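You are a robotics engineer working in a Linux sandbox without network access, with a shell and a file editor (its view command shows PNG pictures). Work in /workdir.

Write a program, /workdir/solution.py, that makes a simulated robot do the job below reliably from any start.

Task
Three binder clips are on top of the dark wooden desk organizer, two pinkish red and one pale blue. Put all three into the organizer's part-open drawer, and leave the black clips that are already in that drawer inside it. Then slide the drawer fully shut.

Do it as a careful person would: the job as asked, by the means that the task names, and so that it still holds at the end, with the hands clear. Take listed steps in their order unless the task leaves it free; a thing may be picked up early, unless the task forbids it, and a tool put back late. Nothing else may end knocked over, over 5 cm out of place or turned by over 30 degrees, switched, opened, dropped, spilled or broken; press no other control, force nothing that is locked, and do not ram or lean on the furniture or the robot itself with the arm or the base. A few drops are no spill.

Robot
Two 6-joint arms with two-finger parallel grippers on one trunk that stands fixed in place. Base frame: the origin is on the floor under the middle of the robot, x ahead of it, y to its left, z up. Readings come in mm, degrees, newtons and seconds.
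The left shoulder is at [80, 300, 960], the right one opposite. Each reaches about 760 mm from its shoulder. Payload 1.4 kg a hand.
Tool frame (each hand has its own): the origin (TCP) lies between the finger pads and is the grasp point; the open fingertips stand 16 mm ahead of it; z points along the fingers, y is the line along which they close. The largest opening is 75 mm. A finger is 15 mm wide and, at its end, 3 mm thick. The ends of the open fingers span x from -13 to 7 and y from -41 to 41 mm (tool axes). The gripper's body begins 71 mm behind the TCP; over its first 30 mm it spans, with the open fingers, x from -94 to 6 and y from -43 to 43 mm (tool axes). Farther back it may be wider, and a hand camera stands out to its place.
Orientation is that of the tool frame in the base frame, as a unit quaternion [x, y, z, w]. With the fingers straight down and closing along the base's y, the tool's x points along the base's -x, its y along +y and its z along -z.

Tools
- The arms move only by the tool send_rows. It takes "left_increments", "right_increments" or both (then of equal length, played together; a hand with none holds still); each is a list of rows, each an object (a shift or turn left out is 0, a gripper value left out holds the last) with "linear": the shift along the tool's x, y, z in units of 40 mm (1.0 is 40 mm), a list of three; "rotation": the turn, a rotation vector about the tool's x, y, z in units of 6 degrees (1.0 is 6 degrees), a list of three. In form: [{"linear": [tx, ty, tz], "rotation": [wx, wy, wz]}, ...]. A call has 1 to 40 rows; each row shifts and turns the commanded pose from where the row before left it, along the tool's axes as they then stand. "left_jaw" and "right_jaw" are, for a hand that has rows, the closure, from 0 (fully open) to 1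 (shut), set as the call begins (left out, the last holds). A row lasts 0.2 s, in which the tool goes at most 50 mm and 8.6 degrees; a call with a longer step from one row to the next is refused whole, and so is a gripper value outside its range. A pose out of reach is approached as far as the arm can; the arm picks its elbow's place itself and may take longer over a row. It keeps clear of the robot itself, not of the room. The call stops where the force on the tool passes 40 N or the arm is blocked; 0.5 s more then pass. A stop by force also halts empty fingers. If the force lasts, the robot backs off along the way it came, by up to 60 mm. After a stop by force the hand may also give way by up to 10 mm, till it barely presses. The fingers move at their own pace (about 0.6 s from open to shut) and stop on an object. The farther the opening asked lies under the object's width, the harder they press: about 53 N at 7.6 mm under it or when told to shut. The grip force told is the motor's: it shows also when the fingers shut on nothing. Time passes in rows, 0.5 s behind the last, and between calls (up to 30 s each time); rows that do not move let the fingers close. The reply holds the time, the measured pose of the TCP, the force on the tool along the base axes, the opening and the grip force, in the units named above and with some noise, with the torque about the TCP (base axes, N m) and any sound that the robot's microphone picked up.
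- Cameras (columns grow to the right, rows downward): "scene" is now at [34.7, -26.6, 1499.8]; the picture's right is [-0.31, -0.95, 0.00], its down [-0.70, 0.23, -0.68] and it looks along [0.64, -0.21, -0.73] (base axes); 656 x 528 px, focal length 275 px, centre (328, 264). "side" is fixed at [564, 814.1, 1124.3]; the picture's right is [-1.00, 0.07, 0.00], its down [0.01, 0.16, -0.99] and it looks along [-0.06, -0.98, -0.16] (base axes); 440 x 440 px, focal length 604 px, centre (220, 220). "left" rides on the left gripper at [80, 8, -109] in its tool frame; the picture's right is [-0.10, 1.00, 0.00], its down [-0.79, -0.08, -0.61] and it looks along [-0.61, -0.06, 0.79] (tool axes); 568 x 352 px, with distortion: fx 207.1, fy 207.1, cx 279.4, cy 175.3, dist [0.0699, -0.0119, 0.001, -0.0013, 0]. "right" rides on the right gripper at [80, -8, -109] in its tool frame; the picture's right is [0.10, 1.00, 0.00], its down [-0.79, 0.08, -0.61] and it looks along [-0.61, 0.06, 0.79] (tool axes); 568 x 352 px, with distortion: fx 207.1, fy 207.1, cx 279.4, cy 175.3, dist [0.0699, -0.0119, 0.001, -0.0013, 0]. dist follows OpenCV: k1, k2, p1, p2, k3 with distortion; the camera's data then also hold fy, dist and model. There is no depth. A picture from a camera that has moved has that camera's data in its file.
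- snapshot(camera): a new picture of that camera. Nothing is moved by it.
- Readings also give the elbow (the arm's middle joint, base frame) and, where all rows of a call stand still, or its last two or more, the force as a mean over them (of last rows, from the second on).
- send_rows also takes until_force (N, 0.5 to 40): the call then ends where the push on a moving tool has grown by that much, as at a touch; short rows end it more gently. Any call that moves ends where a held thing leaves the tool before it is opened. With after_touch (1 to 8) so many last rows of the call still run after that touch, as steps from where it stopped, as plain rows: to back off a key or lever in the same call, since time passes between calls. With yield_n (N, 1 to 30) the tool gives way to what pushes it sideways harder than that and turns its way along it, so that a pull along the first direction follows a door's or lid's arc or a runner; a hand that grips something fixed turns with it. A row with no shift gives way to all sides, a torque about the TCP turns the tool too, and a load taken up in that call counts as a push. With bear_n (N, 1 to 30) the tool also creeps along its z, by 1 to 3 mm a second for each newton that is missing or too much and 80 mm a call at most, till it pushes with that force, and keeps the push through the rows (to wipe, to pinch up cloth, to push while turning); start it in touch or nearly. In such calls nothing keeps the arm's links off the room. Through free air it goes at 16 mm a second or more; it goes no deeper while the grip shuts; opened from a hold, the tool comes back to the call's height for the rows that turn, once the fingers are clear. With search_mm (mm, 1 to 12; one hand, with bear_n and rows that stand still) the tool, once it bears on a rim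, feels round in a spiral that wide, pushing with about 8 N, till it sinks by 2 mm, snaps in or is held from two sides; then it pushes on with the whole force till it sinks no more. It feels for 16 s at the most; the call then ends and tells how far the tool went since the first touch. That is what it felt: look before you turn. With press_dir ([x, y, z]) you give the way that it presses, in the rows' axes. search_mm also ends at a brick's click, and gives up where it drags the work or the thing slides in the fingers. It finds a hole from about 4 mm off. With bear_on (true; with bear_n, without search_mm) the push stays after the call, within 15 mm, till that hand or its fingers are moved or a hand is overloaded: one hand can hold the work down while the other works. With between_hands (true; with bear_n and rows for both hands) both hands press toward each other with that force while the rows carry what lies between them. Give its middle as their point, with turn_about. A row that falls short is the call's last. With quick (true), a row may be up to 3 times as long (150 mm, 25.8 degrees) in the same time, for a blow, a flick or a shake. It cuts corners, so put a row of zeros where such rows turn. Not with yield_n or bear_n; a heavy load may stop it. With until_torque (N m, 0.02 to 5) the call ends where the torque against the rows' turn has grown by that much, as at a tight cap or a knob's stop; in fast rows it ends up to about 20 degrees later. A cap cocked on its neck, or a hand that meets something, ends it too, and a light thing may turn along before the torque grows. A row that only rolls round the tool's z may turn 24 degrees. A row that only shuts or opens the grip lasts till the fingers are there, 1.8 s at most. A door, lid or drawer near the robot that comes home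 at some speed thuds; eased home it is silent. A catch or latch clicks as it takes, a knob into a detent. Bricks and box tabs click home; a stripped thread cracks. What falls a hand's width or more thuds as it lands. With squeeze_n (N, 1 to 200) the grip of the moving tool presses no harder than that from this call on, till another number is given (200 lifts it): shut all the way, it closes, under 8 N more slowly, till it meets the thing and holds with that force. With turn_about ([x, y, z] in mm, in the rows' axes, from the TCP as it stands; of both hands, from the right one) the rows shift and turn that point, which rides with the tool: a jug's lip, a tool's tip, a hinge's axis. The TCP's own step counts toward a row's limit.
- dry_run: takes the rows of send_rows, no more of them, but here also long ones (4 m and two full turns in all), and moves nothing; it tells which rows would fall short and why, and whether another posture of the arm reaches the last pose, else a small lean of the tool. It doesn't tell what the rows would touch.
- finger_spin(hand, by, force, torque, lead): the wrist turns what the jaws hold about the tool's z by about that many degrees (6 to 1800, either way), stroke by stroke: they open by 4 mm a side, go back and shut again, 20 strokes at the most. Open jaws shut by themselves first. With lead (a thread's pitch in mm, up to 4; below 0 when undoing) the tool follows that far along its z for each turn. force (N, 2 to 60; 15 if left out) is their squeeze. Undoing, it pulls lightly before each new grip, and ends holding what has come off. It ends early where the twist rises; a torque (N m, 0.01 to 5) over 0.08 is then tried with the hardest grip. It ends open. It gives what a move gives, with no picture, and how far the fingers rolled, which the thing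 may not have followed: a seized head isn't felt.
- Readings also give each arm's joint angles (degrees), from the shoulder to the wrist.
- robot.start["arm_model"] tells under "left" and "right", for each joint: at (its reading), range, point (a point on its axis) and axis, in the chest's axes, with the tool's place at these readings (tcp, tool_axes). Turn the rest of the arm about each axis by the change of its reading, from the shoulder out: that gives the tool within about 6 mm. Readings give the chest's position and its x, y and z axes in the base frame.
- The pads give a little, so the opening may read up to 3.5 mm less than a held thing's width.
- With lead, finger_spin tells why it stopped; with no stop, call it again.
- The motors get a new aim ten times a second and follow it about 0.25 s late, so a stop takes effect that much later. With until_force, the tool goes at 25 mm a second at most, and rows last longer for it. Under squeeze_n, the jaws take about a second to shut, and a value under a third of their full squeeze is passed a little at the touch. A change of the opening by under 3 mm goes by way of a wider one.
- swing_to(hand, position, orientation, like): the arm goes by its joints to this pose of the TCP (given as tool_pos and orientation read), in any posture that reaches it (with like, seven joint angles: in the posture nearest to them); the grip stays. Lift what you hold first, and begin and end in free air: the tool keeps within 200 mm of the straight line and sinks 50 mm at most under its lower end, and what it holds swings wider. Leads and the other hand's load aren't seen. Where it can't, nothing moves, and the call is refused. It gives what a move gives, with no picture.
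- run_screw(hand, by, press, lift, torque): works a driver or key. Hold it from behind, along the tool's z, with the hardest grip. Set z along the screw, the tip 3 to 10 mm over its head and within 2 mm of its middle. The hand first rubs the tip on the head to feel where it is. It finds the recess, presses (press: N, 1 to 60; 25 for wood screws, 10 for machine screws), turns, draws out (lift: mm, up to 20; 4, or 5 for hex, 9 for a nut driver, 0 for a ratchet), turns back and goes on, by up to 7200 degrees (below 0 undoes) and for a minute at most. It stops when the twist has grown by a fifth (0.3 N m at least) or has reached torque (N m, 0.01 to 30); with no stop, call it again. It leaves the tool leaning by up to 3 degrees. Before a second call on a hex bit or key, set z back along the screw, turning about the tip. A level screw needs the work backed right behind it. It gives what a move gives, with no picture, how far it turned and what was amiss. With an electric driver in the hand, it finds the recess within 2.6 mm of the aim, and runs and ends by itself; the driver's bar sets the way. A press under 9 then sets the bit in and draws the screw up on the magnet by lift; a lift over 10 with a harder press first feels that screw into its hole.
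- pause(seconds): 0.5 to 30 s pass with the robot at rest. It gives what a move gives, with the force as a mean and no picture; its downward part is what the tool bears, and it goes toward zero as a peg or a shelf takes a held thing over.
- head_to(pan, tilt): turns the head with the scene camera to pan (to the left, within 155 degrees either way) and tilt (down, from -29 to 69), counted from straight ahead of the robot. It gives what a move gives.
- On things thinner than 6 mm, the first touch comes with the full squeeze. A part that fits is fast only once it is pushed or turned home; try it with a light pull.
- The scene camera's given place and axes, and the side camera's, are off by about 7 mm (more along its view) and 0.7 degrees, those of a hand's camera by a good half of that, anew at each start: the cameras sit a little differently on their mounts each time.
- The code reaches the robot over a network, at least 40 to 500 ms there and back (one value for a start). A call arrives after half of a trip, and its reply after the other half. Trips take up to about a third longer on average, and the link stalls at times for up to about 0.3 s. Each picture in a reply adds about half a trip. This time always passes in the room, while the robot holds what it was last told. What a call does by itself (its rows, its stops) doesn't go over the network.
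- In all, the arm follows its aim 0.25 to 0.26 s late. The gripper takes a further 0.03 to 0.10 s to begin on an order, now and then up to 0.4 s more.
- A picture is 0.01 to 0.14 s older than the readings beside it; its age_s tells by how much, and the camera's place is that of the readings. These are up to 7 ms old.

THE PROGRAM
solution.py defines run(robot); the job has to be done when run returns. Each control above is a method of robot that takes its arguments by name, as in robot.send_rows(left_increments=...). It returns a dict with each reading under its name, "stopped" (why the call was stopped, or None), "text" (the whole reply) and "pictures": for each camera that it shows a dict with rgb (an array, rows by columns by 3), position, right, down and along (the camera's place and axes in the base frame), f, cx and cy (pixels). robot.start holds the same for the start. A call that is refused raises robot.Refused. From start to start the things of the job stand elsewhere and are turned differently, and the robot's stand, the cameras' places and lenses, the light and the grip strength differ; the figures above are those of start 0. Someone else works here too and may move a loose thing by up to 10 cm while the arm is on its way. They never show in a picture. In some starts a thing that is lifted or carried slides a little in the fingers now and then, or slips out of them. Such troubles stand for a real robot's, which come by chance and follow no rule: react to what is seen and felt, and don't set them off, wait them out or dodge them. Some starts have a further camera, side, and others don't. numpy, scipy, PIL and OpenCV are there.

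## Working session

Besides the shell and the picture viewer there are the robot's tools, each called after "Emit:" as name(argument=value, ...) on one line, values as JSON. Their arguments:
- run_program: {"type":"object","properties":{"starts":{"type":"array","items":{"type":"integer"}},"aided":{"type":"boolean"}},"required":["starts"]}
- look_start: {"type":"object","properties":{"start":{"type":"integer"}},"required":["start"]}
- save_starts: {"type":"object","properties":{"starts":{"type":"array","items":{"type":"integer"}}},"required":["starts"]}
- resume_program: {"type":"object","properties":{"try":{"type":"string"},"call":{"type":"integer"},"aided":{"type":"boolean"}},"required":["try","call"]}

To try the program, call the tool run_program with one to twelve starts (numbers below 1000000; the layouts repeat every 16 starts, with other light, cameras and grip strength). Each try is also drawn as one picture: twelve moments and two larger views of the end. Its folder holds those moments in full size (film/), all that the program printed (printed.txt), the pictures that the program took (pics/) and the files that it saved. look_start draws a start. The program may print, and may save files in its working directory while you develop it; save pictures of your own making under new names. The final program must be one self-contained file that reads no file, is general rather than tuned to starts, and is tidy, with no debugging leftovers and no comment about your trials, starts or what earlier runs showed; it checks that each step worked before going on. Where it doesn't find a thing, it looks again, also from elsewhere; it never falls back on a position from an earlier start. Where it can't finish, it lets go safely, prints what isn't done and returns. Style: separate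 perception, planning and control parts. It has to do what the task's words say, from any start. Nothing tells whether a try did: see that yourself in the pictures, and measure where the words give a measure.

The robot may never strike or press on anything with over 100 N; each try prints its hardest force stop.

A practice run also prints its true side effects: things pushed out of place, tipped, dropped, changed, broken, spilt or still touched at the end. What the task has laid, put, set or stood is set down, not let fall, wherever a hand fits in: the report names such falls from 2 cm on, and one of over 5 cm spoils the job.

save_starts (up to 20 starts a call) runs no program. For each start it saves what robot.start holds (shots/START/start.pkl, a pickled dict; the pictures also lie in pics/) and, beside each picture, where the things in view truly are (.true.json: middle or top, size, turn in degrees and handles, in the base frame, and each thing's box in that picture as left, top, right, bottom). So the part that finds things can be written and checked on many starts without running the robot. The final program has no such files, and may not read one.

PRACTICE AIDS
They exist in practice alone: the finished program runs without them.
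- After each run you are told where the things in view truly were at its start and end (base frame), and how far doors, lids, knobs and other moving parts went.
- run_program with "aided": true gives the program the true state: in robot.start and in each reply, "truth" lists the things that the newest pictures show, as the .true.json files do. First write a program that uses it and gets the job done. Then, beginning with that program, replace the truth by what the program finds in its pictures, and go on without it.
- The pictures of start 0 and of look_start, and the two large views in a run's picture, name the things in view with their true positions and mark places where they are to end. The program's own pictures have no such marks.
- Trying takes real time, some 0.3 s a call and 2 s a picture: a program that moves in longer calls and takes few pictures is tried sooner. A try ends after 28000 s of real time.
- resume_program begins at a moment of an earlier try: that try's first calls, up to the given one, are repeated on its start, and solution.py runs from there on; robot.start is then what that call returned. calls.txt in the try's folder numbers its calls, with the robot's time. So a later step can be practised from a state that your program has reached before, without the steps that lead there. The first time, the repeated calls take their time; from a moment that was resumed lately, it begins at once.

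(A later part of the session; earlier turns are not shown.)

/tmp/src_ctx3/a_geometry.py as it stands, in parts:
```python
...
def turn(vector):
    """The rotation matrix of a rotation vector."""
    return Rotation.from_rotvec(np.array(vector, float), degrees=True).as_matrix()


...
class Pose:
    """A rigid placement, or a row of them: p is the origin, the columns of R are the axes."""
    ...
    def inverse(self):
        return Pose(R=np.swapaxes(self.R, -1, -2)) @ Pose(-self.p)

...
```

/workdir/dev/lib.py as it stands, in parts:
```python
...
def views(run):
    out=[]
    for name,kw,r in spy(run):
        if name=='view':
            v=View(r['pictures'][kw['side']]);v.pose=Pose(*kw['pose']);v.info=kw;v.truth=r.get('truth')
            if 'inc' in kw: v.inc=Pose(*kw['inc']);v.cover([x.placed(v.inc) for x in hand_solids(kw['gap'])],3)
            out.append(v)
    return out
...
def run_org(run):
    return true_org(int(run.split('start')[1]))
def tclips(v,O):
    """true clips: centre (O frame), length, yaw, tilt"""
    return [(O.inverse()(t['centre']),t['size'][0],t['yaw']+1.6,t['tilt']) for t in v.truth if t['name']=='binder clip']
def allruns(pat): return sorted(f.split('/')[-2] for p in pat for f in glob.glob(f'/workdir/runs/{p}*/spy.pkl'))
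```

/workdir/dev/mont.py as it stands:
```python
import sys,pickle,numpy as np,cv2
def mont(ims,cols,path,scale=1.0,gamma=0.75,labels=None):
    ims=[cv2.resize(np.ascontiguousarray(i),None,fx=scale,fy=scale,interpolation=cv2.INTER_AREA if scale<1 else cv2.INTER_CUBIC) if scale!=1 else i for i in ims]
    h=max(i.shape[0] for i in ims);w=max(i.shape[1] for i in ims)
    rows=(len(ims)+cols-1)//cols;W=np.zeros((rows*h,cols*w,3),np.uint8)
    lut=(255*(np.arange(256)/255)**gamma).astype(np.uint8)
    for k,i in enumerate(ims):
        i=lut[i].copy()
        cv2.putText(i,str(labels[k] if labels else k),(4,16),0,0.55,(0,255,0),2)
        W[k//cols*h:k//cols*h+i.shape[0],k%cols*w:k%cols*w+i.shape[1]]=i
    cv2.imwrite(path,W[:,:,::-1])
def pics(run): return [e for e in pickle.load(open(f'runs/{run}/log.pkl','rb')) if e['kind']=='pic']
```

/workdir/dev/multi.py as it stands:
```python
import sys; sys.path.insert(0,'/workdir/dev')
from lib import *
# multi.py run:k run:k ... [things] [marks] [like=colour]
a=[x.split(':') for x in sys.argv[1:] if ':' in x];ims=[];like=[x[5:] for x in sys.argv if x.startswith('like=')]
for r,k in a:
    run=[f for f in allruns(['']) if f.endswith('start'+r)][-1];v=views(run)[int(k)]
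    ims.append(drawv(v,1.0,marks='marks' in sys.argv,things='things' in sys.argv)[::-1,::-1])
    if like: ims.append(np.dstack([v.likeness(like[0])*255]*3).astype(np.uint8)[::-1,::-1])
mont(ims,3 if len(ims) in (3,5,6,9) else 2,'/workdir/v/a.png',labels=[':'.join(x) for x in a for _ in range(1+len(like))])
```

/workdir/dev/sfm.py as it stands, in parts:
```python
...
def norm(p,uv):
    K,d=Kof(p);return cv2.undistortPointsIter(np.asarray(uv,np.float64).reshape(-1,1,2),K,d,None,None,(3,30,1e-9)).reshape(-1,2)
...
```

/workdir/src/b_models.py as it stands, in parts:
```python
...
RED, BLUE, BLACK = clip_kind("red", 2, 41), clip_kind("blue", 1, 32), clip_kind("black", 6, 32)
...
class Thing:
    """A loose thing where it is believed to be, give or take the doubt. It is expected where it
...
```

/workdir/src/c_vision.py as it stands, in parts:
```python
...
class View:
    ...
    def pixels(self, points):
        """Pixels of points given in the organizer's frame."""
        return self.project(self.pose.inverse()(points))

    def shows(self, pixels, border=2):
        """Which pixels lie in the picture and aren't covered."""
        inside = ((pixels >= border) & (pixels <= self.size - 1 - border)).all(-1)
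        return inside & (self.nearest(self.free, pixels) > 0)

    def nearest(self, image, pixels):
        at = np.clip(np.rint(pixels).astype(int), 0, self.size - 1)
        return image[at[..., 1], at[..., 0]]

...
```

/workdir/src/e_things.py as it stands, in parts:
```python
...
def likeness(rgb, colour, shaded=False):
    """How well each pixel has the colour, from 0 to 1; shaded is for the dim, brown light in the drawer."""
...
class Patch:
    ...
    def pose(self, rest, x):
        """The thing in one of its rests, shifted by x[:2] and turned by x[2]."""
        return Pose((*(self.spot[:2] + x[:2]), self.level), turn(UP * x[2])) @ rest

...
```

```bash
cd /workdir; head -60 runs/013_start51/trace.txt | cut -c1-230; echo; grep -n "PLAN\|TROUBLE" runs/013_start61/trace.txt | head -8; grep -h PLAN runs/013*/trace.txt runs/012*/trace.txt | awk '!s[$0]++' | cut -c1-170
```

```text
     | gre[ -48 -105    0] y94 d5.2, red[-21 108   0] y18 d5.3, red[ 55 114   0] y50 d6.1, blu[-27  39   0] y24 d7.4
scene [674.4 -26.5 827.8] op 83 gre[ -48 -105    0] y94 d5.2, red[-21 108   0] y18 d5.3, red[ 55 114   0] y50 d6.1, blu[-27  39   0] y24 d7.4 hat [(array([  25., -313.,    5.]), array([165., -51.,  80.]))]
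   go 17 [-235.  -150.9  150.3] h1 t20 err [-0.  -0.9  0.3] gap 75.1
V0 right [-217.7 -157.3  137.7] h1 t20 sup 0.78/288 op 80.5 corr [ 17.3  -6.4 -12.5] 
     | red[-21 108   0] y12 d3.0, red[ 51 115   0] y45 d3.7, blu[-24  41   0] y14 d3.2, bla[ -71 -241  -74] y24 d3.0, bla[ -71 -120  -74] y132 d3.0, bla[ -96 -180  -74] y-5 d3.2, bla[-93 -60 -74] y93 d3.5
   go 18 [-150.4 -171.4   70.5] h60 t15 err [-0.4 -1.4  0.5] gap 75.1
V1 right [-149.2 -171.2   73.6] h62 t14 sup 0.48/172 op 80.4 corr [1.2 0.1 3.2] 
     | bla[ -94 -181  -74] y170 d2.7, bla[-92 -59 -74] y92 d3.1, bla[ -71 -120  -74] y132 d3.4, bla[ -71 -241  -74] y24 d3.0
   go 21 [-370.9 -387.4  171.2] h-18 t9 err [-0.8 -0.1  0.6] gap 75.1
   go 20 [-173.5  171.2  160.9] h-0 t20 err [ 1.2 -0.4  0.9] gap 74.9
V2 left [-159.7  163.4  151.9] h1 t24 sup 0.64/214 op 80.5 corr [13.9 -7.7 -8.9] 
     | red[-19 107   0] y21 d2.5, red[ 55 114   0] y45 d2.6, blu[-24  39   0] y13 d2.3
SCENE gre[ -48 -105    0] y94 d5.2, red[-19 107   0] y21 d2.5, red[ 55 114   0] y45 d2.6, blu[-24  39   0] y13 d2.3, bla[ -71 -241  -74] y24 d3.0, bla[ -71 -120  -74] y132 d3.4, bla[ -94 -181  -74] y170 d2.7, bla[-92 -59 -74] y92 
PLAN right blu[-24  39   0] y13 d2.3 (1, 19.0, 30, 5, 0.0) [-30.3  37.1  29.3] h13 t53 1.0 -> [-116.5 -247.7  -37.4] h-3 t40 2.9 18s
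   go 20 [-372.1  441.6  181.1] h27 t13 err [-0.7 -0.7 -0.1] gap 74.9
  open 50 -> 50.0 [-372.  -387.4  170.5] h-19 t9
   go 28 [-29.   37.5  92.1] h13 t53 err [1.3 0.4 2.7] gap 50.0
V3 right [-30.6  36.2  86.9] h13 t53 sup 0.53/77 op 80.5 corr [-1.6 -1.3 -5.1] 
     | red[-20 107   0] y14 d1.8, red[ 53 114   0] y42 d2.7, blu[-24  38   0] y9 d1.9
  open 50 -> 50.0 [-30.6  36.2  86.9] h13 t53
   go 8 [-31.1  37.4  54.7] h14 t53 err [-0.1  0.6  2.9] gap 50.0
V4 right [-29.5  39.6  54.6] h14 t52 sup 0.77/74 op 80.5 corr [ 1.6  2.2 -0.1] 
  close_in shift [0.5 1.8 1. ]
   go 7 [-31.5  38.3  30.1] h14 t52 err [-1.  -0.2 -0.3] gap 50.0
  GRIP gap 17.2 [-30.9  38.4  26.3] h14 t53
  setting [-121.3 -226.7  -39.8] h-3 t35 clear 6.7 fall 3.0
   go 25 [-131.4 -226.3   37.1] h-3 t35 err [ 1.2 -0.2  1.9] gap 17.2
V5 right [-129.2 -223.1   35.4] h-3 t35 sup 0.44/204 op 80.7 corr [ 2.1  3.2 -1.7] load [-0.8 -0.1 -0.1]
     | bla[ -72 -121  -74] y130 d2.0, bla[ -72 -241  -74] y30 d2.1, bla[-93 -61 -74] y92 d3.6, bla[ -94 -181  -74] y170 d2.7
  setting [-121.5 -226.7  -40.7] h-3 t35 clear 5.8 fall 3.0
   go 9 [-126.7 -227.5  -10.2] h-3 t35 err [-0.7 -1.1  0.5] gap 17.2
V6 right [-125.9 -227.2  -10.3] h-3 t35 sup 0.58/301 op 80.7 corr [ 0.8  0.3 -0.1] load [-1.1 -0.2  0.9]
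   go 8 [-121.7 -225.7  -40.5] h-3 t35 err [-0.2  1.   0.3] gap 17.2
  open 29 -> 29.3 [-122.3 -226.6  -41.5] h-3 t35
   go 12 [-136.9 -226.    45.9] h-3 t35 err [-1.1 -0.1 -2.6] gap 29.3
V7 right [-137.  -227.6   44.8] h-3 t35 sup 0.47/195 op 80.7 corr [-0.1 -1.7 -1.1] 
     | 
SCENE gre[ -48 -105    0] y94 d5.2, red[-20 107   0] y14 d1.8, red[ 53 114   0] y42 d2.7, bla[ -72 -241  -74] y30 d2.1, bla[ -72 -121  -74] y130 d2.0, bla[ -94 -181  -74] y170 d2.7, bla[-93 -61 -74] y92 d3.6, blu[-121 -226  -74] y
PLAN right red[-20 107   0] y14 d1.8 (1, 19.0, 32, 10, 0.8) [-29.3 103.6  34. ] h19 t63 3.3 -> [-117.7 -135.7  -29.4] h-3 t45 5.5 18s
  open 50 -> 49.2 [-137.  -227.6   46.7] h-3 t35
   go 23 [-28.8 102.9  96.7] h19 t63 err [ 0.5 -0.7  2.8] gap 49.2
V8 right [-28.4 101.3  95.2] h19 t63 sup 0.75/72 op 80.7 corr [ 0.4 -1.6 -1.5] 
     | red[ 54 113   0] y40 d2.7
  TROUBLE in stow_clips a clip is not where it was seen
  open 49 -> 49.2 [-28.4 101.3  95.2] h19 t63
   go 9 [-36.8  98.  150.4] h19 t62 err [ 0.  -0.2 -4.8] gap 49.2
V9 right [-36.7  97.1 150.1] h19 t62 sup 0.93/40 op 80.7 corr [ 0.1 -0.9 -0.3] 
     | 
  freed
   go 18 [-236.  -150.9  150.2] h-0 t20 err [-1.  -0.9  0.2] gap 49.2
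V10 right [-236.3 -150.2  149.8] h-0 t20 sup 0.80/279 op 80.6 corr [-0.4  0.7 -0.4] 
     | red[-20 107   0] y12 d3.1, red[ 54 113   0] y40 d2.7, bla[ -94 -180  -74] y172 d3.0, bla[ -72 -121  -74] y130 d2.0, bla[ -72 -241  -74] y30 d2.1, bla[-96 -61 -74] y88 d3.8
SCENE gre[ -48 -105    0] y94 d5.2, red[ 54 113   0] y40 d2.7, bla[ -72 -241  -74] y30 d2.1, bla[ -72 -121  -74] y130 d2.0, bla[ -94 -180  -74] y172 d3.0, bla[-96 -61 -74] y88 d3.8, blu[-120 -226  -74] y-2 d3.0, red[-20 107   0] y
PLAN right red[-20 107   0] y12 d3.1 (1, 19.0, 32, 10, 0.8) [-29.6 104.3  34. ] h17 t63 3.4 -> [-117.6 -135.7  -29.4] h-3 t45 5.6 20s
  open 50 -> 49.2 [-236.3 -150.2  149.8] h-0 t20
   go 19 [-28.3 105.1  98.8] h17 t63 err [1.3 0.8 4.9] gap 49.2
V11 right [-28.1 104.4  97.9] h17 t63 sup 0.77/71 op 80.6 corr [ 0.1 -0.7 -0.9] 
     | red[ 55 114   0] y40 d2.6
  TROUBLE in stow_clips a clip is not where it was seen
  open 49 -> 49.2 [-28.1 104.4  97.9] h17 t63

14:PLAN right blu[-68 128   0] y36 d2.1 (1, 19.0, 30, 5, 0.0) [-74.  124.5  29.3] h36 t53 1.0 -> [-116.9 -247.7  -37.4] h-3 t40 2.8 19s
41:PLAN right red[ 5 82  0] y3 d2.2 (1, 19.0, 32, 10, 0.8) [-5.  80.3 33.5] h8 t65 3.7 -> [-117.5 -135.7  -29. ] h-3 t45 6.1 20s
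46:  TROUBLE in stow_clips a clip is not where it was seen
56:PLAN right red[ 4 81  0] y1 d3.0 (1, 19.0, 32, 10, 0.8) [-5.9 79.5 33.5] h6 t65 3.8 -> [-117.9 -135.7  -29. ] h-3 t45 6.1 24s
61:  TROUBLE in stow_clips a clip is not where it was seen
71:PLAN right red[ 4 80  0] y2 d3.0 (1, 19.0, 32, 10, 0.8) [-6.  79.  33.5] h7 t65 3.8 -> [-118.1 -135.7  -29. ] h-3 t45 6.1 26s
76:  TROUBLE in stow_clips a clip is not where it was seen
86:PLAN right red[ 5 80  0] y1 d3.1 (1, 19.0, 32, 10, 0.8) [-5.8 79.4 33.5] h6 t65 3.9 -> [-118.1 -135.7  -29. ] h-3 t45 6.2 20s
PLAN left red[-44 132   0] y-1 d2.6 (1, 19.0, 32, 10, 0.8) [-52.4 131.7  38.1] h-1 t38 0.9 -> [-121.7  -92.3  -23.6] h-9 t45 6.8 28s
PLAN right red[-71  40   0] y55 d2.0 (1, 19.0, 30, 5, 0.0) [-74.7  34.6  29.9] h55 t48 0.5 -> [-120.7 -247.7  -35.9] h-3 t35 2.0 22s
PLAN left blu[16 84  0] y137 d2.1 (1, 19.0, 32, 10, 0.8) [ 8.4 90.2 35.7] h-43 t53 1.8 -> [-130.2  -52.   -26.6] h0 t40 6.7 18s
PLAN left blu[-44 192   0] y-5 d3.4 (1, 19.0, 32, 10, 0.8) [-52.1 193.2  38.8] h-5 t32 0.8 -> [-123.9  -93.5  -31.9] h-3 t35 3.3 10s
PLAN left red[ 36 258   0] y44 d1.9 (0, 16.0, 32, 10, 0.8) [ 28.5 265.   34.4] h-41 t60 2.9 -> [-111.3 -135.6  -33.5] h-3 t50 6.2 14s
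PLAN left red[ 23 124   0] y41 d1.9 (0, 16.0, 32, 10, 0.8) [ 15.8 130.5  35.3] h-44 t55 2.2 -> [-127.2  -51.8  -30.8] h-3 t35 6.4 19s
PLAN right blu[-24  39   0] y13 d2.3 (1, 19.0, 30, 5, 0.0) [-30.3  37.1  29.3] h13 t53 1.0 -> [-116.5 -247.7  -37.4] h-3 t40 2.9 18s
PLAN right red[-20 107   0] y14 d1.8 (1, 19.0, 32, 10, 0.8) [-29.3 103.6  34. ] h19 t63 3.3 -> [-117.7 -135.7  -29.4] h-3 t45 5.5 18s
PLAN right red[-20 107   0] y12 d3.1 (1, 19.0, 32, 10, 0.8) [-29.6 104.3  34. ] h17 t63 3.4 -> [-117.6 -135.7  -29.4] h-3 t45 5.6 20s
PLAN right red[-22 106   0] y10 d3.2 (1, 19.0, 32, 10, 0.8) [-31.8 103.4  34. ] h15 t63 3.4 -> [-117.4 -135.7  -29.4] h-3 t45 5.6 20s
PLAN right red[-20 107   0] y11 d3.1 (1, 19.0, 32, 10, 0.8) [-30.3 104.5  34. ] h16 t63 3.4 -> [-117.4 -135.7  -29.4] h-3 t45 5.6 20s
PLAN right red[-21 106   0] y11 d3.1 (1, 19.0, 32, 10, 0.8) [-31.3 103.6  34. ] h16 t63 3.4 -> [-117.3 -135.7  -29.4] h-3 t45 5.6 20s
PLAN right red[-20 108   0] y12 d3.1 (1, 19.0, 32, 10, 0.8) [-29.7 104.7  34. ] h17 t63 3.4 -> [-117.4 -135.7  -29.4] h-3 t45 5.6 19s
PLAN right red[-21 107   0] y11 d3.4 (1, 19.0, 32, 10, 0.8) [-30.6 104.   34. ] h16 t63 3.4 -> [-117.4 -135.7  -29.4] h-3 t45 5.6 18s
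PLAN right red[-21 107   0] y12 d3.4 (1, 19.0, 32, 10, 0.8) [-30.9 103.7  34. ] h17 t63 3.4 -> [-117.4 -135.7  -29.4] h-3 t45 5.6 12s
PLAN right red[-20 107   0] y12 d3.2 (1, 19.0, 32, 10, 0.8) [-30.2 104.4  34. ] h17 t63 3.4 -> [-117.4 -135.7  -29.4] h-3 t45 5.6 10s
PLAN right red[-21 107   0] y12 d3.3 (1, 19.0, 32, 10, 0.8) [-31. 104.  34.] h17 t62 3.4 -> [-117.4 -135.7  -29.4] h-3 t45 5.6 13s
PLAN left blu[-43  23   0] y158 d2.7 (1, 19.0, 32, 10, 0.8) [-51.7  26.7  37.3] h-22 t42 1.0 -> [-119.6 -100.6  -32.6] h-3 t40 3.7 16s
PLAN left red[ -6 279   0] y8 d3.1 (1, 19.0, 32, 10, 0.8) [-14.3 277.4  37.7] h8 t40 1.0 -> [-117.6 -140.9  -28.4] h-12 t45 5.9 13s
PLAN left red[50 97  0] y176 d2.1 (1, 19.0, 32, 10, 0.8) [40.4 98.3 35.3] h-9 t55 2.9 -> [-75.1  25.5  39.1] h24 t60 9.0 10s
PLAN right red[-64  31   0] y23 d3.0 (1, 19.0, 30, 5, 0.0) [-70.6  29.3  29.6] h18 t50 1.0 -> [-116.6 -227.3  -37.1] h3 t40 2.7 25s
PLAN right red[-35  35   0] y113 d3.0 (0, 16.0, 32, 10, 0.8) [-43.4  31.   36.5] h23 t48 2.1 -> [-119.  -247.6  -32.1] h-3 t40 3.1 16s
PLAN left red[ 56 191   0] y73 d3.2 (0, 16.0, 32, 10, 0.8) [ 46.3 194.3  35.3] h-17 t55 2.0 -> [-116.3 -100.1  -30.1] h-6 t50 6.7 7s
PLAN left blu[46 98  0] y129 d2.6 (1, 19.0, 30, 5, 0.0) [ 40.8 102.3  29. ] h-41 t55 4.0 -> [-68.3  35.8  32. ] h-60 t55 10.5 17s
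PLAN right blu[-67  29   0] y118 d3.0 (0, 16.0, 32, 10, 0.8) [-74.8  24.9  37.4] h28 t42 1.5 -> [-129.3 -156.7  -30.3] h-3 t30 3.5 19s
PLAN left blu[-16 256   0] y8 d4.9 (1, 19.0, 30, 5, 0.0) [-22.5 255.   31.1] h8 t37 0.1 -> [-69.5  35.6  34.5] h-51 t40 6.7 20s
PLAN right blu[-64  43   0] y128 d2.1 (0, 16.0, 32, 10, 0.8) [-70.7  37.1  37.3] h38 t42 1.1 -> [-122.1 -241.   -31.4] h0 t35 1.7 19s
PLAN left red[ 37 110   0] y153 d2.3 (1, 19.0, 32, 10, 0.8) [ 28.3 114.6  35.3] h-27 t55 2.0 -> [-118.6  -99.1  -27. ] h-15 t45 7.1 12s
PLAN left red[ 56 252   0] y26 d1.9 (1, 19.0, 30, 5, 0.0) [ 49.8 249.3  29.3] h21 t53 1.9 -> [-68.2  50.6  33.5] h-60 t50 7.9 20s
PLAN right red[-66  46   0] y-59 d3.0 (0, 16.0, 32, 10, 0.8) [-73.4  41.5  37.3] h31 t42 1.1 -> [-128.7 -143.   -30.3] h0 t30 2.8 18s
PLAN left blu[  5 256   0] y78 d4.8 (0, 16.0, 32, 10, 0.8) [ -4.2 257.9  37.3] h-12 t42 1.0 -> [-119.4 -107.6  -32.8] h-3 t40 3.5 10s
PLAN left blu[  6 255   0] y75 d4.2 (0, 16.0, 32, 10, 0.8) [ -2.9 257.   37.3] h-15 t42 1.0 -> [-119.7 -107.6  -32.8] h-3 t40 3.4 10s
PLAN left blu[  6 254   0] y73 d3.5 (0, 16.0, 32, 10, 0.8) [ -2.7 256.9  37.3] h-17 t42 1.0 -> [-119.7 -107.6  -32.8] h-3 t40 3.5 10s
PLAN left red[14 97  0] y130 d2.3 (1, 19.0, 32, 10, 0.8) [  6.8 103.5  35.7] h-45 t53 1.9 -> [-74.4  25.8  39.1] h24 t55 8.0 17s
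PLAN right red[-64  30   0] y-156 d3.0 (1, 19.0, 30, 5, 0.0) [-70.9  28.1  29.9] h19 t48 1.0 -> [-120.5 -247.7  -35.9] h-3 t35 2.5 23s
PLAN left red[ 49 205   0] y93 d1.7 (0, 16.0, 32, 10, 0.8) [ 39.3 204.7  36.1] h3 t50 1.6 -> [-127.5  -51.8  -30.1] h-3 t30 5.5 5s
PLAN right red[-50  28   0] y131 d2.8 (0, 16.0, 32, 10, 0.8) [-57.2  22.4  37.3] h41 t42 3.0 -> [-122.3 -241.   -31.4] h0 t35 3.6 23s
PLAN left red[-83 205   0] y81 d2.4 (0, 16.0, 32, 10, 0.8) [-91.2 205.9  38.8] h-9 t32 0.8 -> [-128.1  -51.1  -28.1] h-6 t35 5.6 21s
PLAN left blu[-44  96   0] y74 d2.7 (0, 16.0, 32, 10, 0.8) [-52.5  98.2  38.1] h-16 t37 0.9 -> [-127.7  -51.2  -28.1] h-6 t35 5.2 21s
PLAN right blu[-68 128   0] y36 d2.1 (1, 19.0, 30, 5, 0.0) [-74.  124.5  29.3] h36 t53 1.0 -> [-116.9 -247.7  -37.4] h-3 t40 2.8 19s
PLAN right red[ 5 82  0] y3 d2.2 (1, 19.0, 32, 10, 0.8) [-5.  80.3 33.5] h8 t65 3.7 -> [-117.5 -135.7  -29. ] h-3 t45 6.1 20s
PLAN right red[ 4 81  0] y1 d3.0 (1, 19.0, 32, 10, 0.8) [-5.9 79.5 33.5] h6 t65 3.8 -> [-117.9 -135.7  -29. ] h-3 t45 6.1 24s
PLAN right red[ 4 80  0] y2 d3.0 (1, 19.0, 32, 10, 0.8) [-6.  79.  33.5] h7 t65 3.8 -> [-118.1 -135.7  -29. ] h-3 t45 6.1 26s
PLAN right red[ 5 80  0] y1 d3.1 (1, 19.0, 32, 10, 0.8) [-5.8 79.4 33.5] h6 t65 3.9 -> [-118.1 -135.7  -29. ] h-3 t45 6.2 20s
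PLAN right red[ 4 80  0] y1 d3.0 (1, 19.0, 32, 10, 0.8) [-6.1 79.4 33.5] h6 t65 3.8 -> [-118.1 -135.7  -29. ] h-3 t45 6.1 24s
PLAN right red[ 4 80  0] y-1 d3.0 (1, 19.0, 32, 10, 0.8) [-6.  79.5 33.5] h4 t65 4.0 -> [-118.2 -135.7  -29. ] h-3 t45 6.3 23s
PLAN right red[ 4 80  0] y0 d3.2 (1, 19.0, 32, 10, 0.8) [-6.4 79.4 33.5] h5 t65 3.9 -> [-118.1 -135.7  -29. ] h-3 t45 6.2 14s
PLAN right red[ 4 80  0] y1 d3.0 (1, 19.0, 32, 10, 0.8) [-6.  78.6 33.5] h6 t65 3.8 -> [-118.1 -135.7  -29. ] h-3 t45 6.1 12s
PLAN right red[ 5 81  0] y1 d3.1 (1, 19.0, 32, 10, 0.8) [-5.5 79.4 33.5] h6 t65 3.8 -> [-118.1 -135.7  -29. ] h-3 t45 6.1 13s
PLAN right red[ 4 80  0] y-0 d3.1 (1, 19.0, 32, 10, 0.8) [-6.2 79.2 33.5] h5 t65 3.9 -> [-118.2 -135.7  -29. ] h-3 t45 6.2 17s
PLAN right blu[-66  32   0] y100 d2.2 (0, 16.0, 32, 10, 0.8) [-75.7  30.1  36.1] h10 t50 1.6 -> [-117.9 -248.4  -31.9] h3 t40 2.9 20s
PLAN left red[ 27 134   0] y-70 d2.9 (0, 16.0, 32, 10, 0.8) [ 17.6 131.2  35.3] h15 t55 2.2 -> [-114.6 -107.6  -32.7] h-3 t45 4.8 11s
PLAN left red[ 55 228   0] y36 d3.1 (0, 16.0, 32, 10, 0.8) [ 46.7 233.1  35.3] h-29 t55 7.0 -> [-126.9  -51.8  -31. ] h-3 t35 10.9 16s
PLAN right red[-81 102   0] y120 d3.5 (0, 16.0, 32, 10, 0.8) [-89.7  96.6  34.8] h30 t58 2.4 -> [-114.5 -226.6  -32.5] h-3 t45 4.4 19s
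PLAN left red[-6 88  0] y78 d2.1 (0, 16.0, 32, 10, 0.8) [-16.2  90.3  34.8] h-12 t58 2.5 -> [-70.9  70.1  37.6] h-60 t65 8.9 8s
PLAN right red[-66  59   0] y30 d3.0 (1, 19.0, 30, 5, 0.0) [-71.8  55.5  29. ] h30 t55 1.3 -> [-116.8 -135.8  -35.9] h-3 t40 3.7 19s
PLAN left blu[ 33 245   0] y38 d7.1 (1, 19.0, 32, 10, 0.8) [ 23.9 241.6  34.8] h18 t58 6.4 -> [-75.9  27.7  38.4] h12 t65 12.8 17s
PLAN right blu[-66  28   0] y12 d3.0 (1, 19.0, 32, 10, 0.8) [-75.   26.   35.7] h12 t53 1.8 -> [-124.9  -94.5  -29.2] h6 t35 4.8 20s
PLAN left red[  5 208   0] y5 d3.0 (1, 19.0, 32, 10, 0.8) [ -4.8 206.9  36.5] h5 t48 1.4 -> [-70.8  51.5  40.8] h-48 t45 8.0 22s
PLAN right red[-65  30   0] y-47 d3.0 (0, 16.0, 32, 10, 0.8) [-71.5  24.4  38.1] h43 t37 1.3 -> [-125.2 -241.   -30.7] h0 t30 1.9 22s
PLAN right blu[-75 106   0] y83 d1.9 (0, 16.0, 32, 10, 0.8) [-84.9 106.5  36.1] h-2 t50 1.8 -> [-118.  -136.   -31.9] h0 t40 3.3 23s
PLAN left red[ 64 159   0] y145 d1.8 (1, 19.0, 32, 10, 0.8) [ 55.  163.2  34.8] h-25 t58 6.0 -> [-70.4  36.   41.5] h-48 t50 12.1 13s
PLAN right red[-68  35   0] y131 d3.0 (0, 16.0, 32, 10, 0.8) [-73.9  29.2  38.1] h41 t38 0.9 -> [-129.1  -80.   -30.7] h0 t30 3.0 26s
PLAN right red[-77 123   0] y165 d2.4 (0, 16.0, 32, 10, 0.8) [-80.3 113.7  35.3] h70 t55 2.2 -> [-114.5 -241.   -32.7] h0 t45 3.7 16s
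PLAN left red[ -9 252   0] y63 d6.4 (0, 16.0, 32, 10, 0.8) [-17.2 255.4  37.7] h-27 t40 1.0 -> [-69.6  70.4  40.5] h-66 t50 6.7 18s
PLAN right red[-67  61   0] y24 d3.0 (1, 19.0, 30, 5, 0.0) [-72.9  58.3  30.5] h24 t42 0.2 -> [-118.7 -136.   -37.2] h0 t35 2.2 16s
PLAN right blu[-18  24   0] y41 d1.6 (1, 19.0, 32, 10, 0.8) [-25.2  18.2  36.5] h41 t48 1.8 -> [-121.8  -94.   -29.8] h0 t35 3.8 8s
PLAN right red[-81 101   0] y125 d2.6 (0, 16.0, 32, 10, 0.8) [-88.7  95.7  34.8] h35 t58 2.4 -> [-114.3 -240.6  -32.5] h-3 t45 4.4 14s
PLAN left red[-6 88  0] y77 d2.1 (0, 16.0, 32, 10, 0.8) [-15.9  90.4  34.8] h-13 t58 2.5 -> [-70.3  69.2  37.8] h-60 t60 8.9 5s
PLAN right red[-66  61   0] y30 d3.0 (1, 19.0, 30, 5, 0.0) [-72.1  57.2  29. ] h30 t55 1.3 -> [-116.6 -135.8  -35.9] h-3 t40 3.9 16s
PLAN left blu[ 33 244   0] y41 d9.7 (0, 16.0, 32, 10, 0.8) [ 24.5 250.9  33.5] h-39 t65 5.8 -> [-122.3  -51.6  -23.2] h-3 t50 11.8 11s
PLAN left red[  4 208   0] y6 d2.8 (1, 19.0, 30, 5, 0.0) [ -3.  207.3  29.6] h6 t50 0.7 -> [-73.1  13.7  34.6] h9 t60 7.7 15s
PLAN right red[-61  31   0] y10 d3.0 (1, 19.0, 30, 5, 0.0) [-67.5  29.9  30.9] h10 t40 0.1 -> [-121.1 -220.3  -37.9] h3 t35 1.7 16s
PLAN right blu[-75 105   0] y85 d1.6 (0, 16.0, 32, 10, 0.8) [-85.  105.   36.1] h-0 t50 1.7 -> [-117.8 -136.4  -31.9] h3 t40 3.6 19s
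PLAN left red[ 61 158   0] y146 d3.1 (1, 19.0, 32, 10, 0.8) [ 51.3 161.7  34.8] h-19 t58 6.6 -> [-75.8  41.5  39. ] h18 t65 11.9 6s
PLAN right red[-63  47   0] y-161 d3.0 (1, 19.0, 30, 5, 0.0) [-69.5  44.4  30.8] h19 t40 0.1 -> [-119.8  -94.3  -37.9] h3 t35 3.1 12s
PLAN right blu[-80 232   0] y112 d2.1 (0, 16.0, 32, 10, 0.8) [-89.5 227.1  34. ] h27 t63 3.3 -> [-117.1 -248.3  -32.3] h3 t45 5.4 14s
PLAN right red[-49  91   0] y36 d2.9 (1, 19.0, 30, 5, 0.0) [-54.5  86.8  30.2] h36 t45 0.4 -> [-120.4 -136.3  -36.5] h3 t35 2.3 19s
PLAN left red[ 34 137   0] y112 d2.4 (0, 16.0, 32, 10, 0.8) [ 23.9 135.4  34.4] h7 t60 4.5 -> [-70.8  37.9  37.4] h-54 t60 9.5 14s
PLAN right red[-68  30   0] y37 d3.0 (1, 19.0, 30, 5, 0.0) [-73.4  26.1  31.4] h37 t35 0.0 -> [-121.6  -94.4  -39.6] h3 t35 2.6 15s
PLAN right red[-76 106   0] y87 d3.3 (0, 16.0, 32, 10, 0.8) [-85.7 105.7  36.1] h2 t50 1.7 -> [-118.3 -248.   -31.9] h0 t40 2.6 19s
PLAN right red[-36 187   0] y28 d1.8 (1, 19.0, 32, 10, 0.8) [-45.  182.2  33.5] h28 t65 3.6 -> [-116.8 -136.   -29. ] h0 t45 5.8 19s
PLAN right blu[ 9 93  0] y106 d2.4 (0, 16.0, 32, 10, 0.8) [-0.3 89.2 34.4] h21 t60 3.1 -> [-126.6  -73.   -31. ] h0 t35 6.9 13s
PLAN right blu[ 7 94  0] y114 d1.6 (0, 16.0, 32, 10, 0.8) [-2.2 90.  34.4] h24 t60 2.8 -> [-126.6  -73.   -31. ] h0 t35 6.7 10s
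PLAN right red[-58  41   0] y6 d2.5 (1, 19.0, 32, 10, 0.8) [-68.2  38.5  34. ] h11 t63 3.5 -> [-117.2 -234.3  -29.4] h3 t45 5.2 14s
PLAN left blu[-74 159   0] y74 d2.2 (0, 16.0, 32, 10, 0.8) [-81.8 161.5  38.5] h-16 t35 0.8 -> [-118.1  -98.7  -27.7] h-12 t45 5.8 7s
PLAN left red[-53 241   0] y82 d1.6 (0, 16.0, 32, 10, 0.8) [-61.3 242.2  38.1] h-8 t37 0.9 -> [-127.5  -51.6  -32.1] h-3 t35 5.3 10s
PLAN left red[-30 180   0] y82 d2.2 (0, 16.0, 32, 10, 0.8) [-39.3 180.9  37.3] h-8 t42 1.0 -> [-126.6  -51.6  -31.4] h-3 t35 4.9 7s
PLAN left red[-38 182  11]LYING y83 d8.0 (0, 41, 7, 9, 0.0) [-39.8 182.6  19.6] h-7 t40 4.7 -> [-87.5  35.   21.1] h24 t60 17.4 5s
PLAN left red[-64  60   0] y114 d3.0 (0, 16.0, 32, 10, 0.8) [-72.9  56.8  36.1] h19 t50 1.7 -> [-122.7  -51.6  -26.9] h-3 t40 5.8 8s
```

```bash
cd /workdir; cat /tmp/t9.py; cat dev/lib.py
```

```text
import sys; sys.path.insert(0,'dev'); sys.path.insert(0,'/tmp')
from t8 import *
for s in map(int,sys.argv[1:]):
    sc,pl=setup(s);out=[];T0=time.time()
    for it in range(7):
        todo=[c for c in sc.of(RED,BLUE) if not sc.in_drawer(c)]
        if not todo: break
        try: w=choose_transfer(sc,pl,todo)
        except Trouble as e: out.append('NONE');break
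        c,g,P,p=w.clip,w.grasp,w.setting,pl[w.side];load=as_held(g.tool,c);sol=sc.obstacles(c)
        cl=clearance(Pose.row([P]),p.checks(g.width+12,sol,load,w.spots[0,2]))[0]
        t=time.time();rt=Router(p,p.checks(g.width,sol,load),True)
        try:
            path=rt.route(g.tool,P,0);pc=rt.paced(path);cc=clearance(path,p.checks(g.width,sol,load,0 if w.spots[0,2]==0 else -74));m=(path.p[:,2]>g.tool.p[2]+8)|(path.p[:,0]<-95)
            r='n%d z%.0f c%.0f u%.0f t%.1f'%(len(pc),path.p[:,2].max(),cc[m].min(),(np.linalg.norm(np.diff(path.p,axis=0),axis=1)*~sc.sheltered(path.p)[1:]).sum(),time.time()-t)
        except Trouble: r='NOROUTE'
        c.pose=at_rest(P,load,w.spots[0,2]).pose
        out.append('%s%s w%d %s %.1f>%s %s %.1f cl%.0f %s'%(c.kind.colour[0],w.side[0],g.width,hd(g.tool),g.cost,c.pose.p[:2].round(),hd(P),w.cost,cl,r))
    print(s,'%.0fs'%(time.time()-T0),'\n   '.join(out).replace('. ',' ').replace('.]',']'),flush=True)
import sys,glob,pickle,json,time; sys.path.insert(0,'/workdir/dev')
exec(''.join(open(f).read() for f in sorted(glob.glob('/workdir/src/*.py'))))
from mont import mont,pics
from kin import things
np.set_printoptions(precision=2,suppress=True,linewidth=170)
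def start(s): return pickle.load(open(f'/workdir/shots/{s}/start.pkl','rb'))
def true_org(s):
    t=[t for t in things(s%16) if 'top' in t][0]['top'];return Pose(np.array([655,-23,840.])+np.array(t)-[568,-171,766],turn([0,0,-1.6]))
def draw(view,fit=None,sc=1.5,pts=None):
    im=cv2.resize(view.rgb.astype(np.uint8),None,fx=sc,fy=sc,interpolation=cv2.INTER_CUBIC)
    if fit is not None:
        for a,o in zip(fit.marks.pixels,fit.matched): cv2.circle(im,tuple(((a+.5)*sc*4-2).astype(int)),4,(0,255,0) if o else (255,0,255),-1,cv2.LINE_AA,2)
    for a in ([] if pts is None else pts): cv2.circle(im,tuple(((a+.5)*sc*4-2).astype(int)),4,(0,255,255),-1,cv2.LINE_AA,2)
    return im
def spy(run): return pickle.load(open(f'/workdir/runs/{run}/spy.pkl','rb'))
def views(run):
    out=[]
    for name,kw,r in spy(run):
        if name=='view':
            v=View(r['pictures'][kw['side']]);v.pose=Pose(*kw['pose']);v.info=kw;v.truth=r.get('truth')
            if 'inc' in kw: v.inc=Pose(*kw['inc']);v.cover([x.placed(v.inc) for x in hand_solids(kw['gap'])],3)
            out.append(v)
    return out
def prism(l,mat='red'): return Solid([(x,y,z) for x in (-l/2,l/2) for y,z in ((-10.75,0),(10.75,0),(-.6,18.3),(.6,18.3))],mat,part='clip')
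def true_clips(s):
    O=true_org(s).inverse();out=[]
    for t in things(s%16):
        if t['name']=='binder clip' and t['centre'][2]>830: out.append(('red' if t['size'][0]>36 else 'blue',Pose(O(t['centre'])*[1,1,0],turn([0,0,t['yaw']+1.6]))))
    for x,y,a in ((-90,-180.6,-8),(-90,-60.5,-88),(-70,-120,-48),(-69,-240,32)): out.append(('black',Pose((x,y,-74),turn([0,0,a]))))
    return out
SUR=(100,101,102,103,106,107,110,113)
KIND=dict(red=RED,blue=BLUE,black=BLACK,grey=CASE)
def vscene(v):
    i=v.info;sc=Scene(Pose(*i['org']),i['op']);sc.things=[Thing(KIND[c],Pose(p,R),d) for c,p,R,d in i['things']];return sc
def drawv(v,sc=1.5,marks=True,things=True):
    im=cv2.resize(v.rgb.astype(np.uint8),None,fx=sc,fy=sc,interpolation=cv2.INTER_CUBIC);P=lambda a:tuple(((a+.5)*sc*4-2).astype(int))
    if marks:
        for a,o in zip(*v.info['marks']): cv2.circle(im,P(a),4,(0,255,0) if o else (255,0,255),-1,cv2.LINE_AA,2)
    T=vscene(v).things if things else []
    if v.info['load'] and things: c,p,R=v.info['load'];T.append(Thing(KIND[c],Pose(*v.info['tool'])@Pose(p,R)))
    for t in T:
        if v.pose.inverse()(t.middle)[2]<30: continue
        so=Solid(t.kind.corners,'x');segs=list(so.corners[so.edges[:,:2]])+list(t.kind.wires)
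        if t.kind is CASE: b=Solid.box((-82,82),(-31,31),(0,40),'x');segs=list(b.corners[b.edges[:,:2]])
        for s in segs:
            a,b=v.pixels(t.pose(s));cv2.line(im,P(a),P(b),dict(red=(255,255,0),blue=(0,255,255),black=(255,255,255),grey=(255,128,0))[t.kind.colour],1,cv2.LINE_AA,2)
    return im
def run_org(run):
    return true_org(int(run.split('start')[1]))
def tclips(v,O):
    """true clips: centre (O frame), length, yaw, tilt"""
    return [(O.inverse()(t['centre']),t['size'][0],t['yaw']+1.6,t['tilt']) for t in v.truth if t['name']=='binder clip']
def allruns(pat): return sorted(f.split('/')[-2] for p in pat for f in glob.glob(f'/workdir/runs/{p}*/spy.pkl'))
```

```bash
cd /workdir; grep -n "^V[2-9] \|TROUBLE\|^V1[0-2] " runs/013_start59/trace.txt | cut -c1-120 | head -20; cat > /tmp/px.py <<'E'
import sys; sys.path.insert(0,'/workdir/dev')
from lib import *
# pixel statistics of true blue / red clips' faces over all runs
import collections
rows=[]
for run in allruns(['011','012','013']):
    O=run_org(run)
    for k,v in enumerate(views(run)):
        if not v.truth: continue
        for p,l,yaw,tilt in tclips(v,O):
            if l>36 or not 10<p[2]<22 or tilt>10: continue
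            if np.linalg.norm(p-v.pose.p)>230: continue
            t=Thing(BLUE,Pose(p*[1,1,0],turn([0,0,yaw])))
            inner=t.pose(0.5*BLUE.corners+0.5*BLUE.corners.mean(0));px=v.pixels(inner)
            if not v.shows(px,4).all() or (v.pose.inverse()(inner)[:,2]<30).any(): continue
            like=v.nearest(v.likeness('blue'),px).mean()
            rows.append((like,run,k,np.median(v.nearest(v.rgb,px),0)))
rows.sort(key=lambda r:r[0])
for r in rows[:25]: print('%.2f'%r[0],r[1],r[2],r[3])
print(len(rows))
E
python3 /tmp/px.py
```

```text
11:V2 left [-174.7  178.8  147. ] h1 t21 sup 0.73/251 op 80.2 corr [ -5.5   9.2 -13.6] 
17:V3 left [ -1.8 259.  100.2] h-12 t43 sup 0.78/60 op 80.2 corr [ 0.2 -0.7  0.1] 
19:  TROUBLE in stow_clips a clip is not where it was seen
22:V4 left [ -9.2 262.3 159.7] h-12 t43 sup 0.79/52 op 80.2 corr [0.5 0.  0.4] 
26:V5 left [-172.6  171.8  157.7] h0 t19 sup 0.66/227 op 80.1 corr [ 0.3  0.6 -0.3] 
29:V6 left [-119.3  140.8  108.2] h-19 t27 sup 0.64/252 op 80.4 corr [ 0.9  0.8 -0.3] 
35:V7 left [  0.2 258.1 100.2] h-15 t43 sup 0.78/58 op 80.4 corr [-0.  -0.3 -0.3] 
37:  TROUBLE in stow_clips a clip is not where it was seen
40:V8 left [ -7.9 259.7 162. ] h-15 t43 sup 0.78/49 op 80.4 corr [ 0.7 -0.8  0.5] 
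44:V9 left [-171.9  171.9  156.6] h-0 t19 sup 0.66/228 op 80.3 corr [-0.1  0.3 -0.2] 
47:V10 left [-121.3  140.5  107.7] h-20 t27 sup 0.64/259 op 80.4 corr [ 0.4  0.6 -0. ] 
53:V11 left [ -1.2 258.5 100.8] h-17 t43 sup 0.78/58 op 80.4 corr [-0.  -0.1 -0.1] 
57:V12 left [ -2.5 259.2  58.7] h-17 t42 sup 0.62/64 op 80.4 corr [-0.3  2.4 -0.9] 
0.33 013_start57 9 [62.  42.5 45.5]
0.33 013_start68 18 [45.5 38.5 22.5]
0.43 012_start36 9 [44.5 41.  50. ]
0.50 013_start57 8 [38.5 38.  47. ]
0.50 013_start68 9 [53. 48. 56.]
0.52 013_start59 3 [208.  185.  180.5]
0.52 013_start61 3 [38.5 42.5 68. ]
0.57 013_start59 7 [200.5 178.5 176. ]
0.63 013_start59 11 [197.  175.5 174.5]
0.67 013_start48 13 [43.  48.  72.5]
0.67 013_start54 4 [34.  41.5 65.5]
0.67 013_start61 4 [42.  48.5 80. ]
0.67 013_start48 14 [52. 51. 86.]
0.71 013_start58 4 [37.  40.5 62. ]
0.73 013_start68 25 [39.  52.5 93. ]
0.77 013_start60 13 [203.  186.5 186.5]
0.80 012_start33 20 [29.5 32.  56. ]
0.83 013_start58 7 [23.  27.5 49. ]
0.83 012_start33 12 [ 66.   70.  109.5]
0.83 012_start40 10 [45.  53.  85.5]
0.83 013_start50 3 [27. 32. 55.]
0.83 013_start57 14 [34.5 44.5 74. ]
0.83 013_start58 3 [34. 41. 69.]
0.83 013_start68 20 [45.  48.5 77.5]
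0.83 013_start68 24 [23.  26.  50.5]
90
```

```bash
cd /workdir; python3 dev/multi.py 59:3 59:6 like=blue
```

```text
(no output)
```

View /workdir/v/a.png

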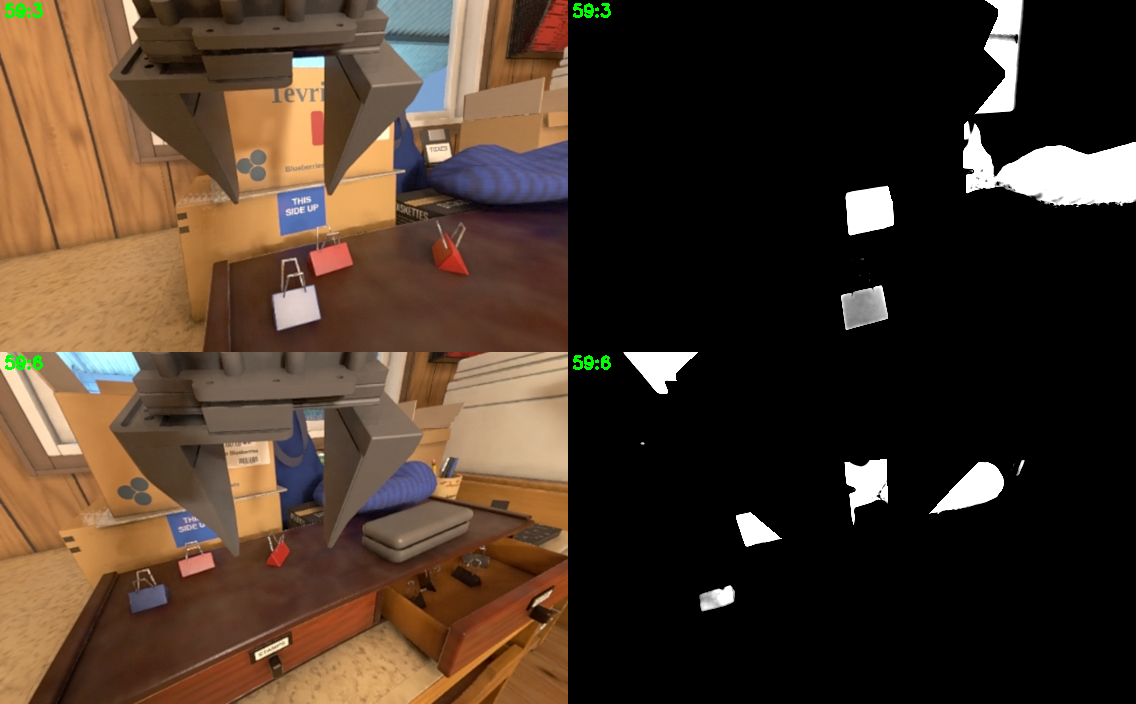

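```bash
cd /workdir; cat > /tmp/px.py <<'E'
import sys; sys.path.insert(0,'/workdir/dev')
from lib import *
rows=[]
for run in allruns(['008','009','010','011','012','013']):
    O=run_org(run)
    for k,v in enumerate(views(run)):
        if not v.truth or not hasattr(v,'inc'): continue
        for p,l,yaw,tilt in tclips(v,O):
            if not 10<p[2]<22 or tilt>10: continue
            K=RED if l>36 else BLUE
            t=Thing(K,Pose(p*[1,1,0],turn([0,0,yaw])))
            inner=t.pose(0.4*K.corners+0.6*K.corners.mean(0));px=v.pixels(inner)
            if not v.shows(px,4).all() or (v.pose.inverse()(inner)[:,2]<30).any(): continue
            c=np.median(v.nearest(v.rgb,px),0);L=np.log(c+3)
            if L.max()>5.15 and L[0]-L[1]<0.4:
                rows.append((K.colour,L[0]-L[1],L[2]-L[1],L.max(),v.nearest(v.likeness('blue'),px).mean(),v.nearest(v.likeness('red'),px).mean(),run[4:],k,c))
rows.sort(key=lambda r:(r[0],r[1]))
for r in rows: print('%s w%.2f c%.2f b%.2f  blue %.2f red %.2f'%r[:6],*r[6:])
E
python3 /tmp/px.py
```

```text
blue w-0.05 c0.26 b5.25  blue 1.00 red 0.00 start103 1 [137.  143.5 187.5]
blue w-0.01 c0.23 b5.18  blue 1.00 red 0.00 start103 2 [138.  139.5 175.5]
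blue w-0.01 c0.27 b5.17  blue 1.00 red 0.00 start23 0 [130.5 131.5 173. ]
blue w0.02 c0.13 b5.24  blue 1.00 red 0.00 start110 2 [166.5 163.  186.5]
blue w0.03 c0.21 b5.16  blue 1.00 red 0.00 start23 4 [142.  137.5 170.5]
blue w0.03 c0.23 b5.35  blue 1.00 red 0.00 start103 5 [170.  164.5 208.5]
blue w0.04 c0.12 b5.33  blue 1.00 red 0.00 start46 9 [187.5 180.5 203.5]
blue w0.04 c0.20 b5.24  blue 1.00 red 0.00 start39 3 [158. 151. 186.]
blue w0.05 c0.09 b5.17  blue 1.00 red 0.00 start37 13 [166.5 158.5 173. ]
blue w0.05 c0.07 b5.41  blue 1.00 red 0.10 start46 8 [216.5 205.5 221. ]
blue w0.05 c0.15 b5.16  blue 1.00 red 0.00 start23 3 [155.5 147.5 171.5]
blue w0.06 c-0.01 b5.49  blue 0.87 red 0.45 start110 3 [240.  225.  223.5]
blue w0.08 c0.03 b5.32  blue 0.93 red 0.00 start60 14 [200.5 185.  190.5]
blue w0.09 c0.00 b5.34  blue 0.75 red 0.02 start60 13 [205.  187.  187.5]
blue w0.09 c-0.01 b5.38  blue 0.72 red 0.06 start60 2 [214.5 195.5 194. ]
blue w0.10 c0.07 b5.16  blue 0.98 red 0.00 start69 13 [172.  156.  167.5]
blue w0.10 c0.04 b5.26  blue 0.92 red 0.00 start63 0 [189.5 171.5 178.5]
blue w0.11 c-0.01 b5.30  blue 0.61 red 0.03 start59 11 [198.  176.5 175. ]
blue w0.12 c-0.02 b5.33  blue 0.54 red 0.06 start59 7 [202.5 180.  176.5]
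blue w0.12 c-0.03 b5.37  blue 0.50 red 0.19 start59 3 [212. 187. 182.]
red w0.17 c-0.12 b5.55  blue 0.04 red 0.78 start46 15 [255.  214.  189.5]
red w0.30 c-0.12 b5.55  blue 0.00 red 1.00 start46 17 [255. 189. 167.]
red w0.38 c-0.12 b5.55  blue 0.00 red 1.00 start46 14 [255.  174.  153.5]
```

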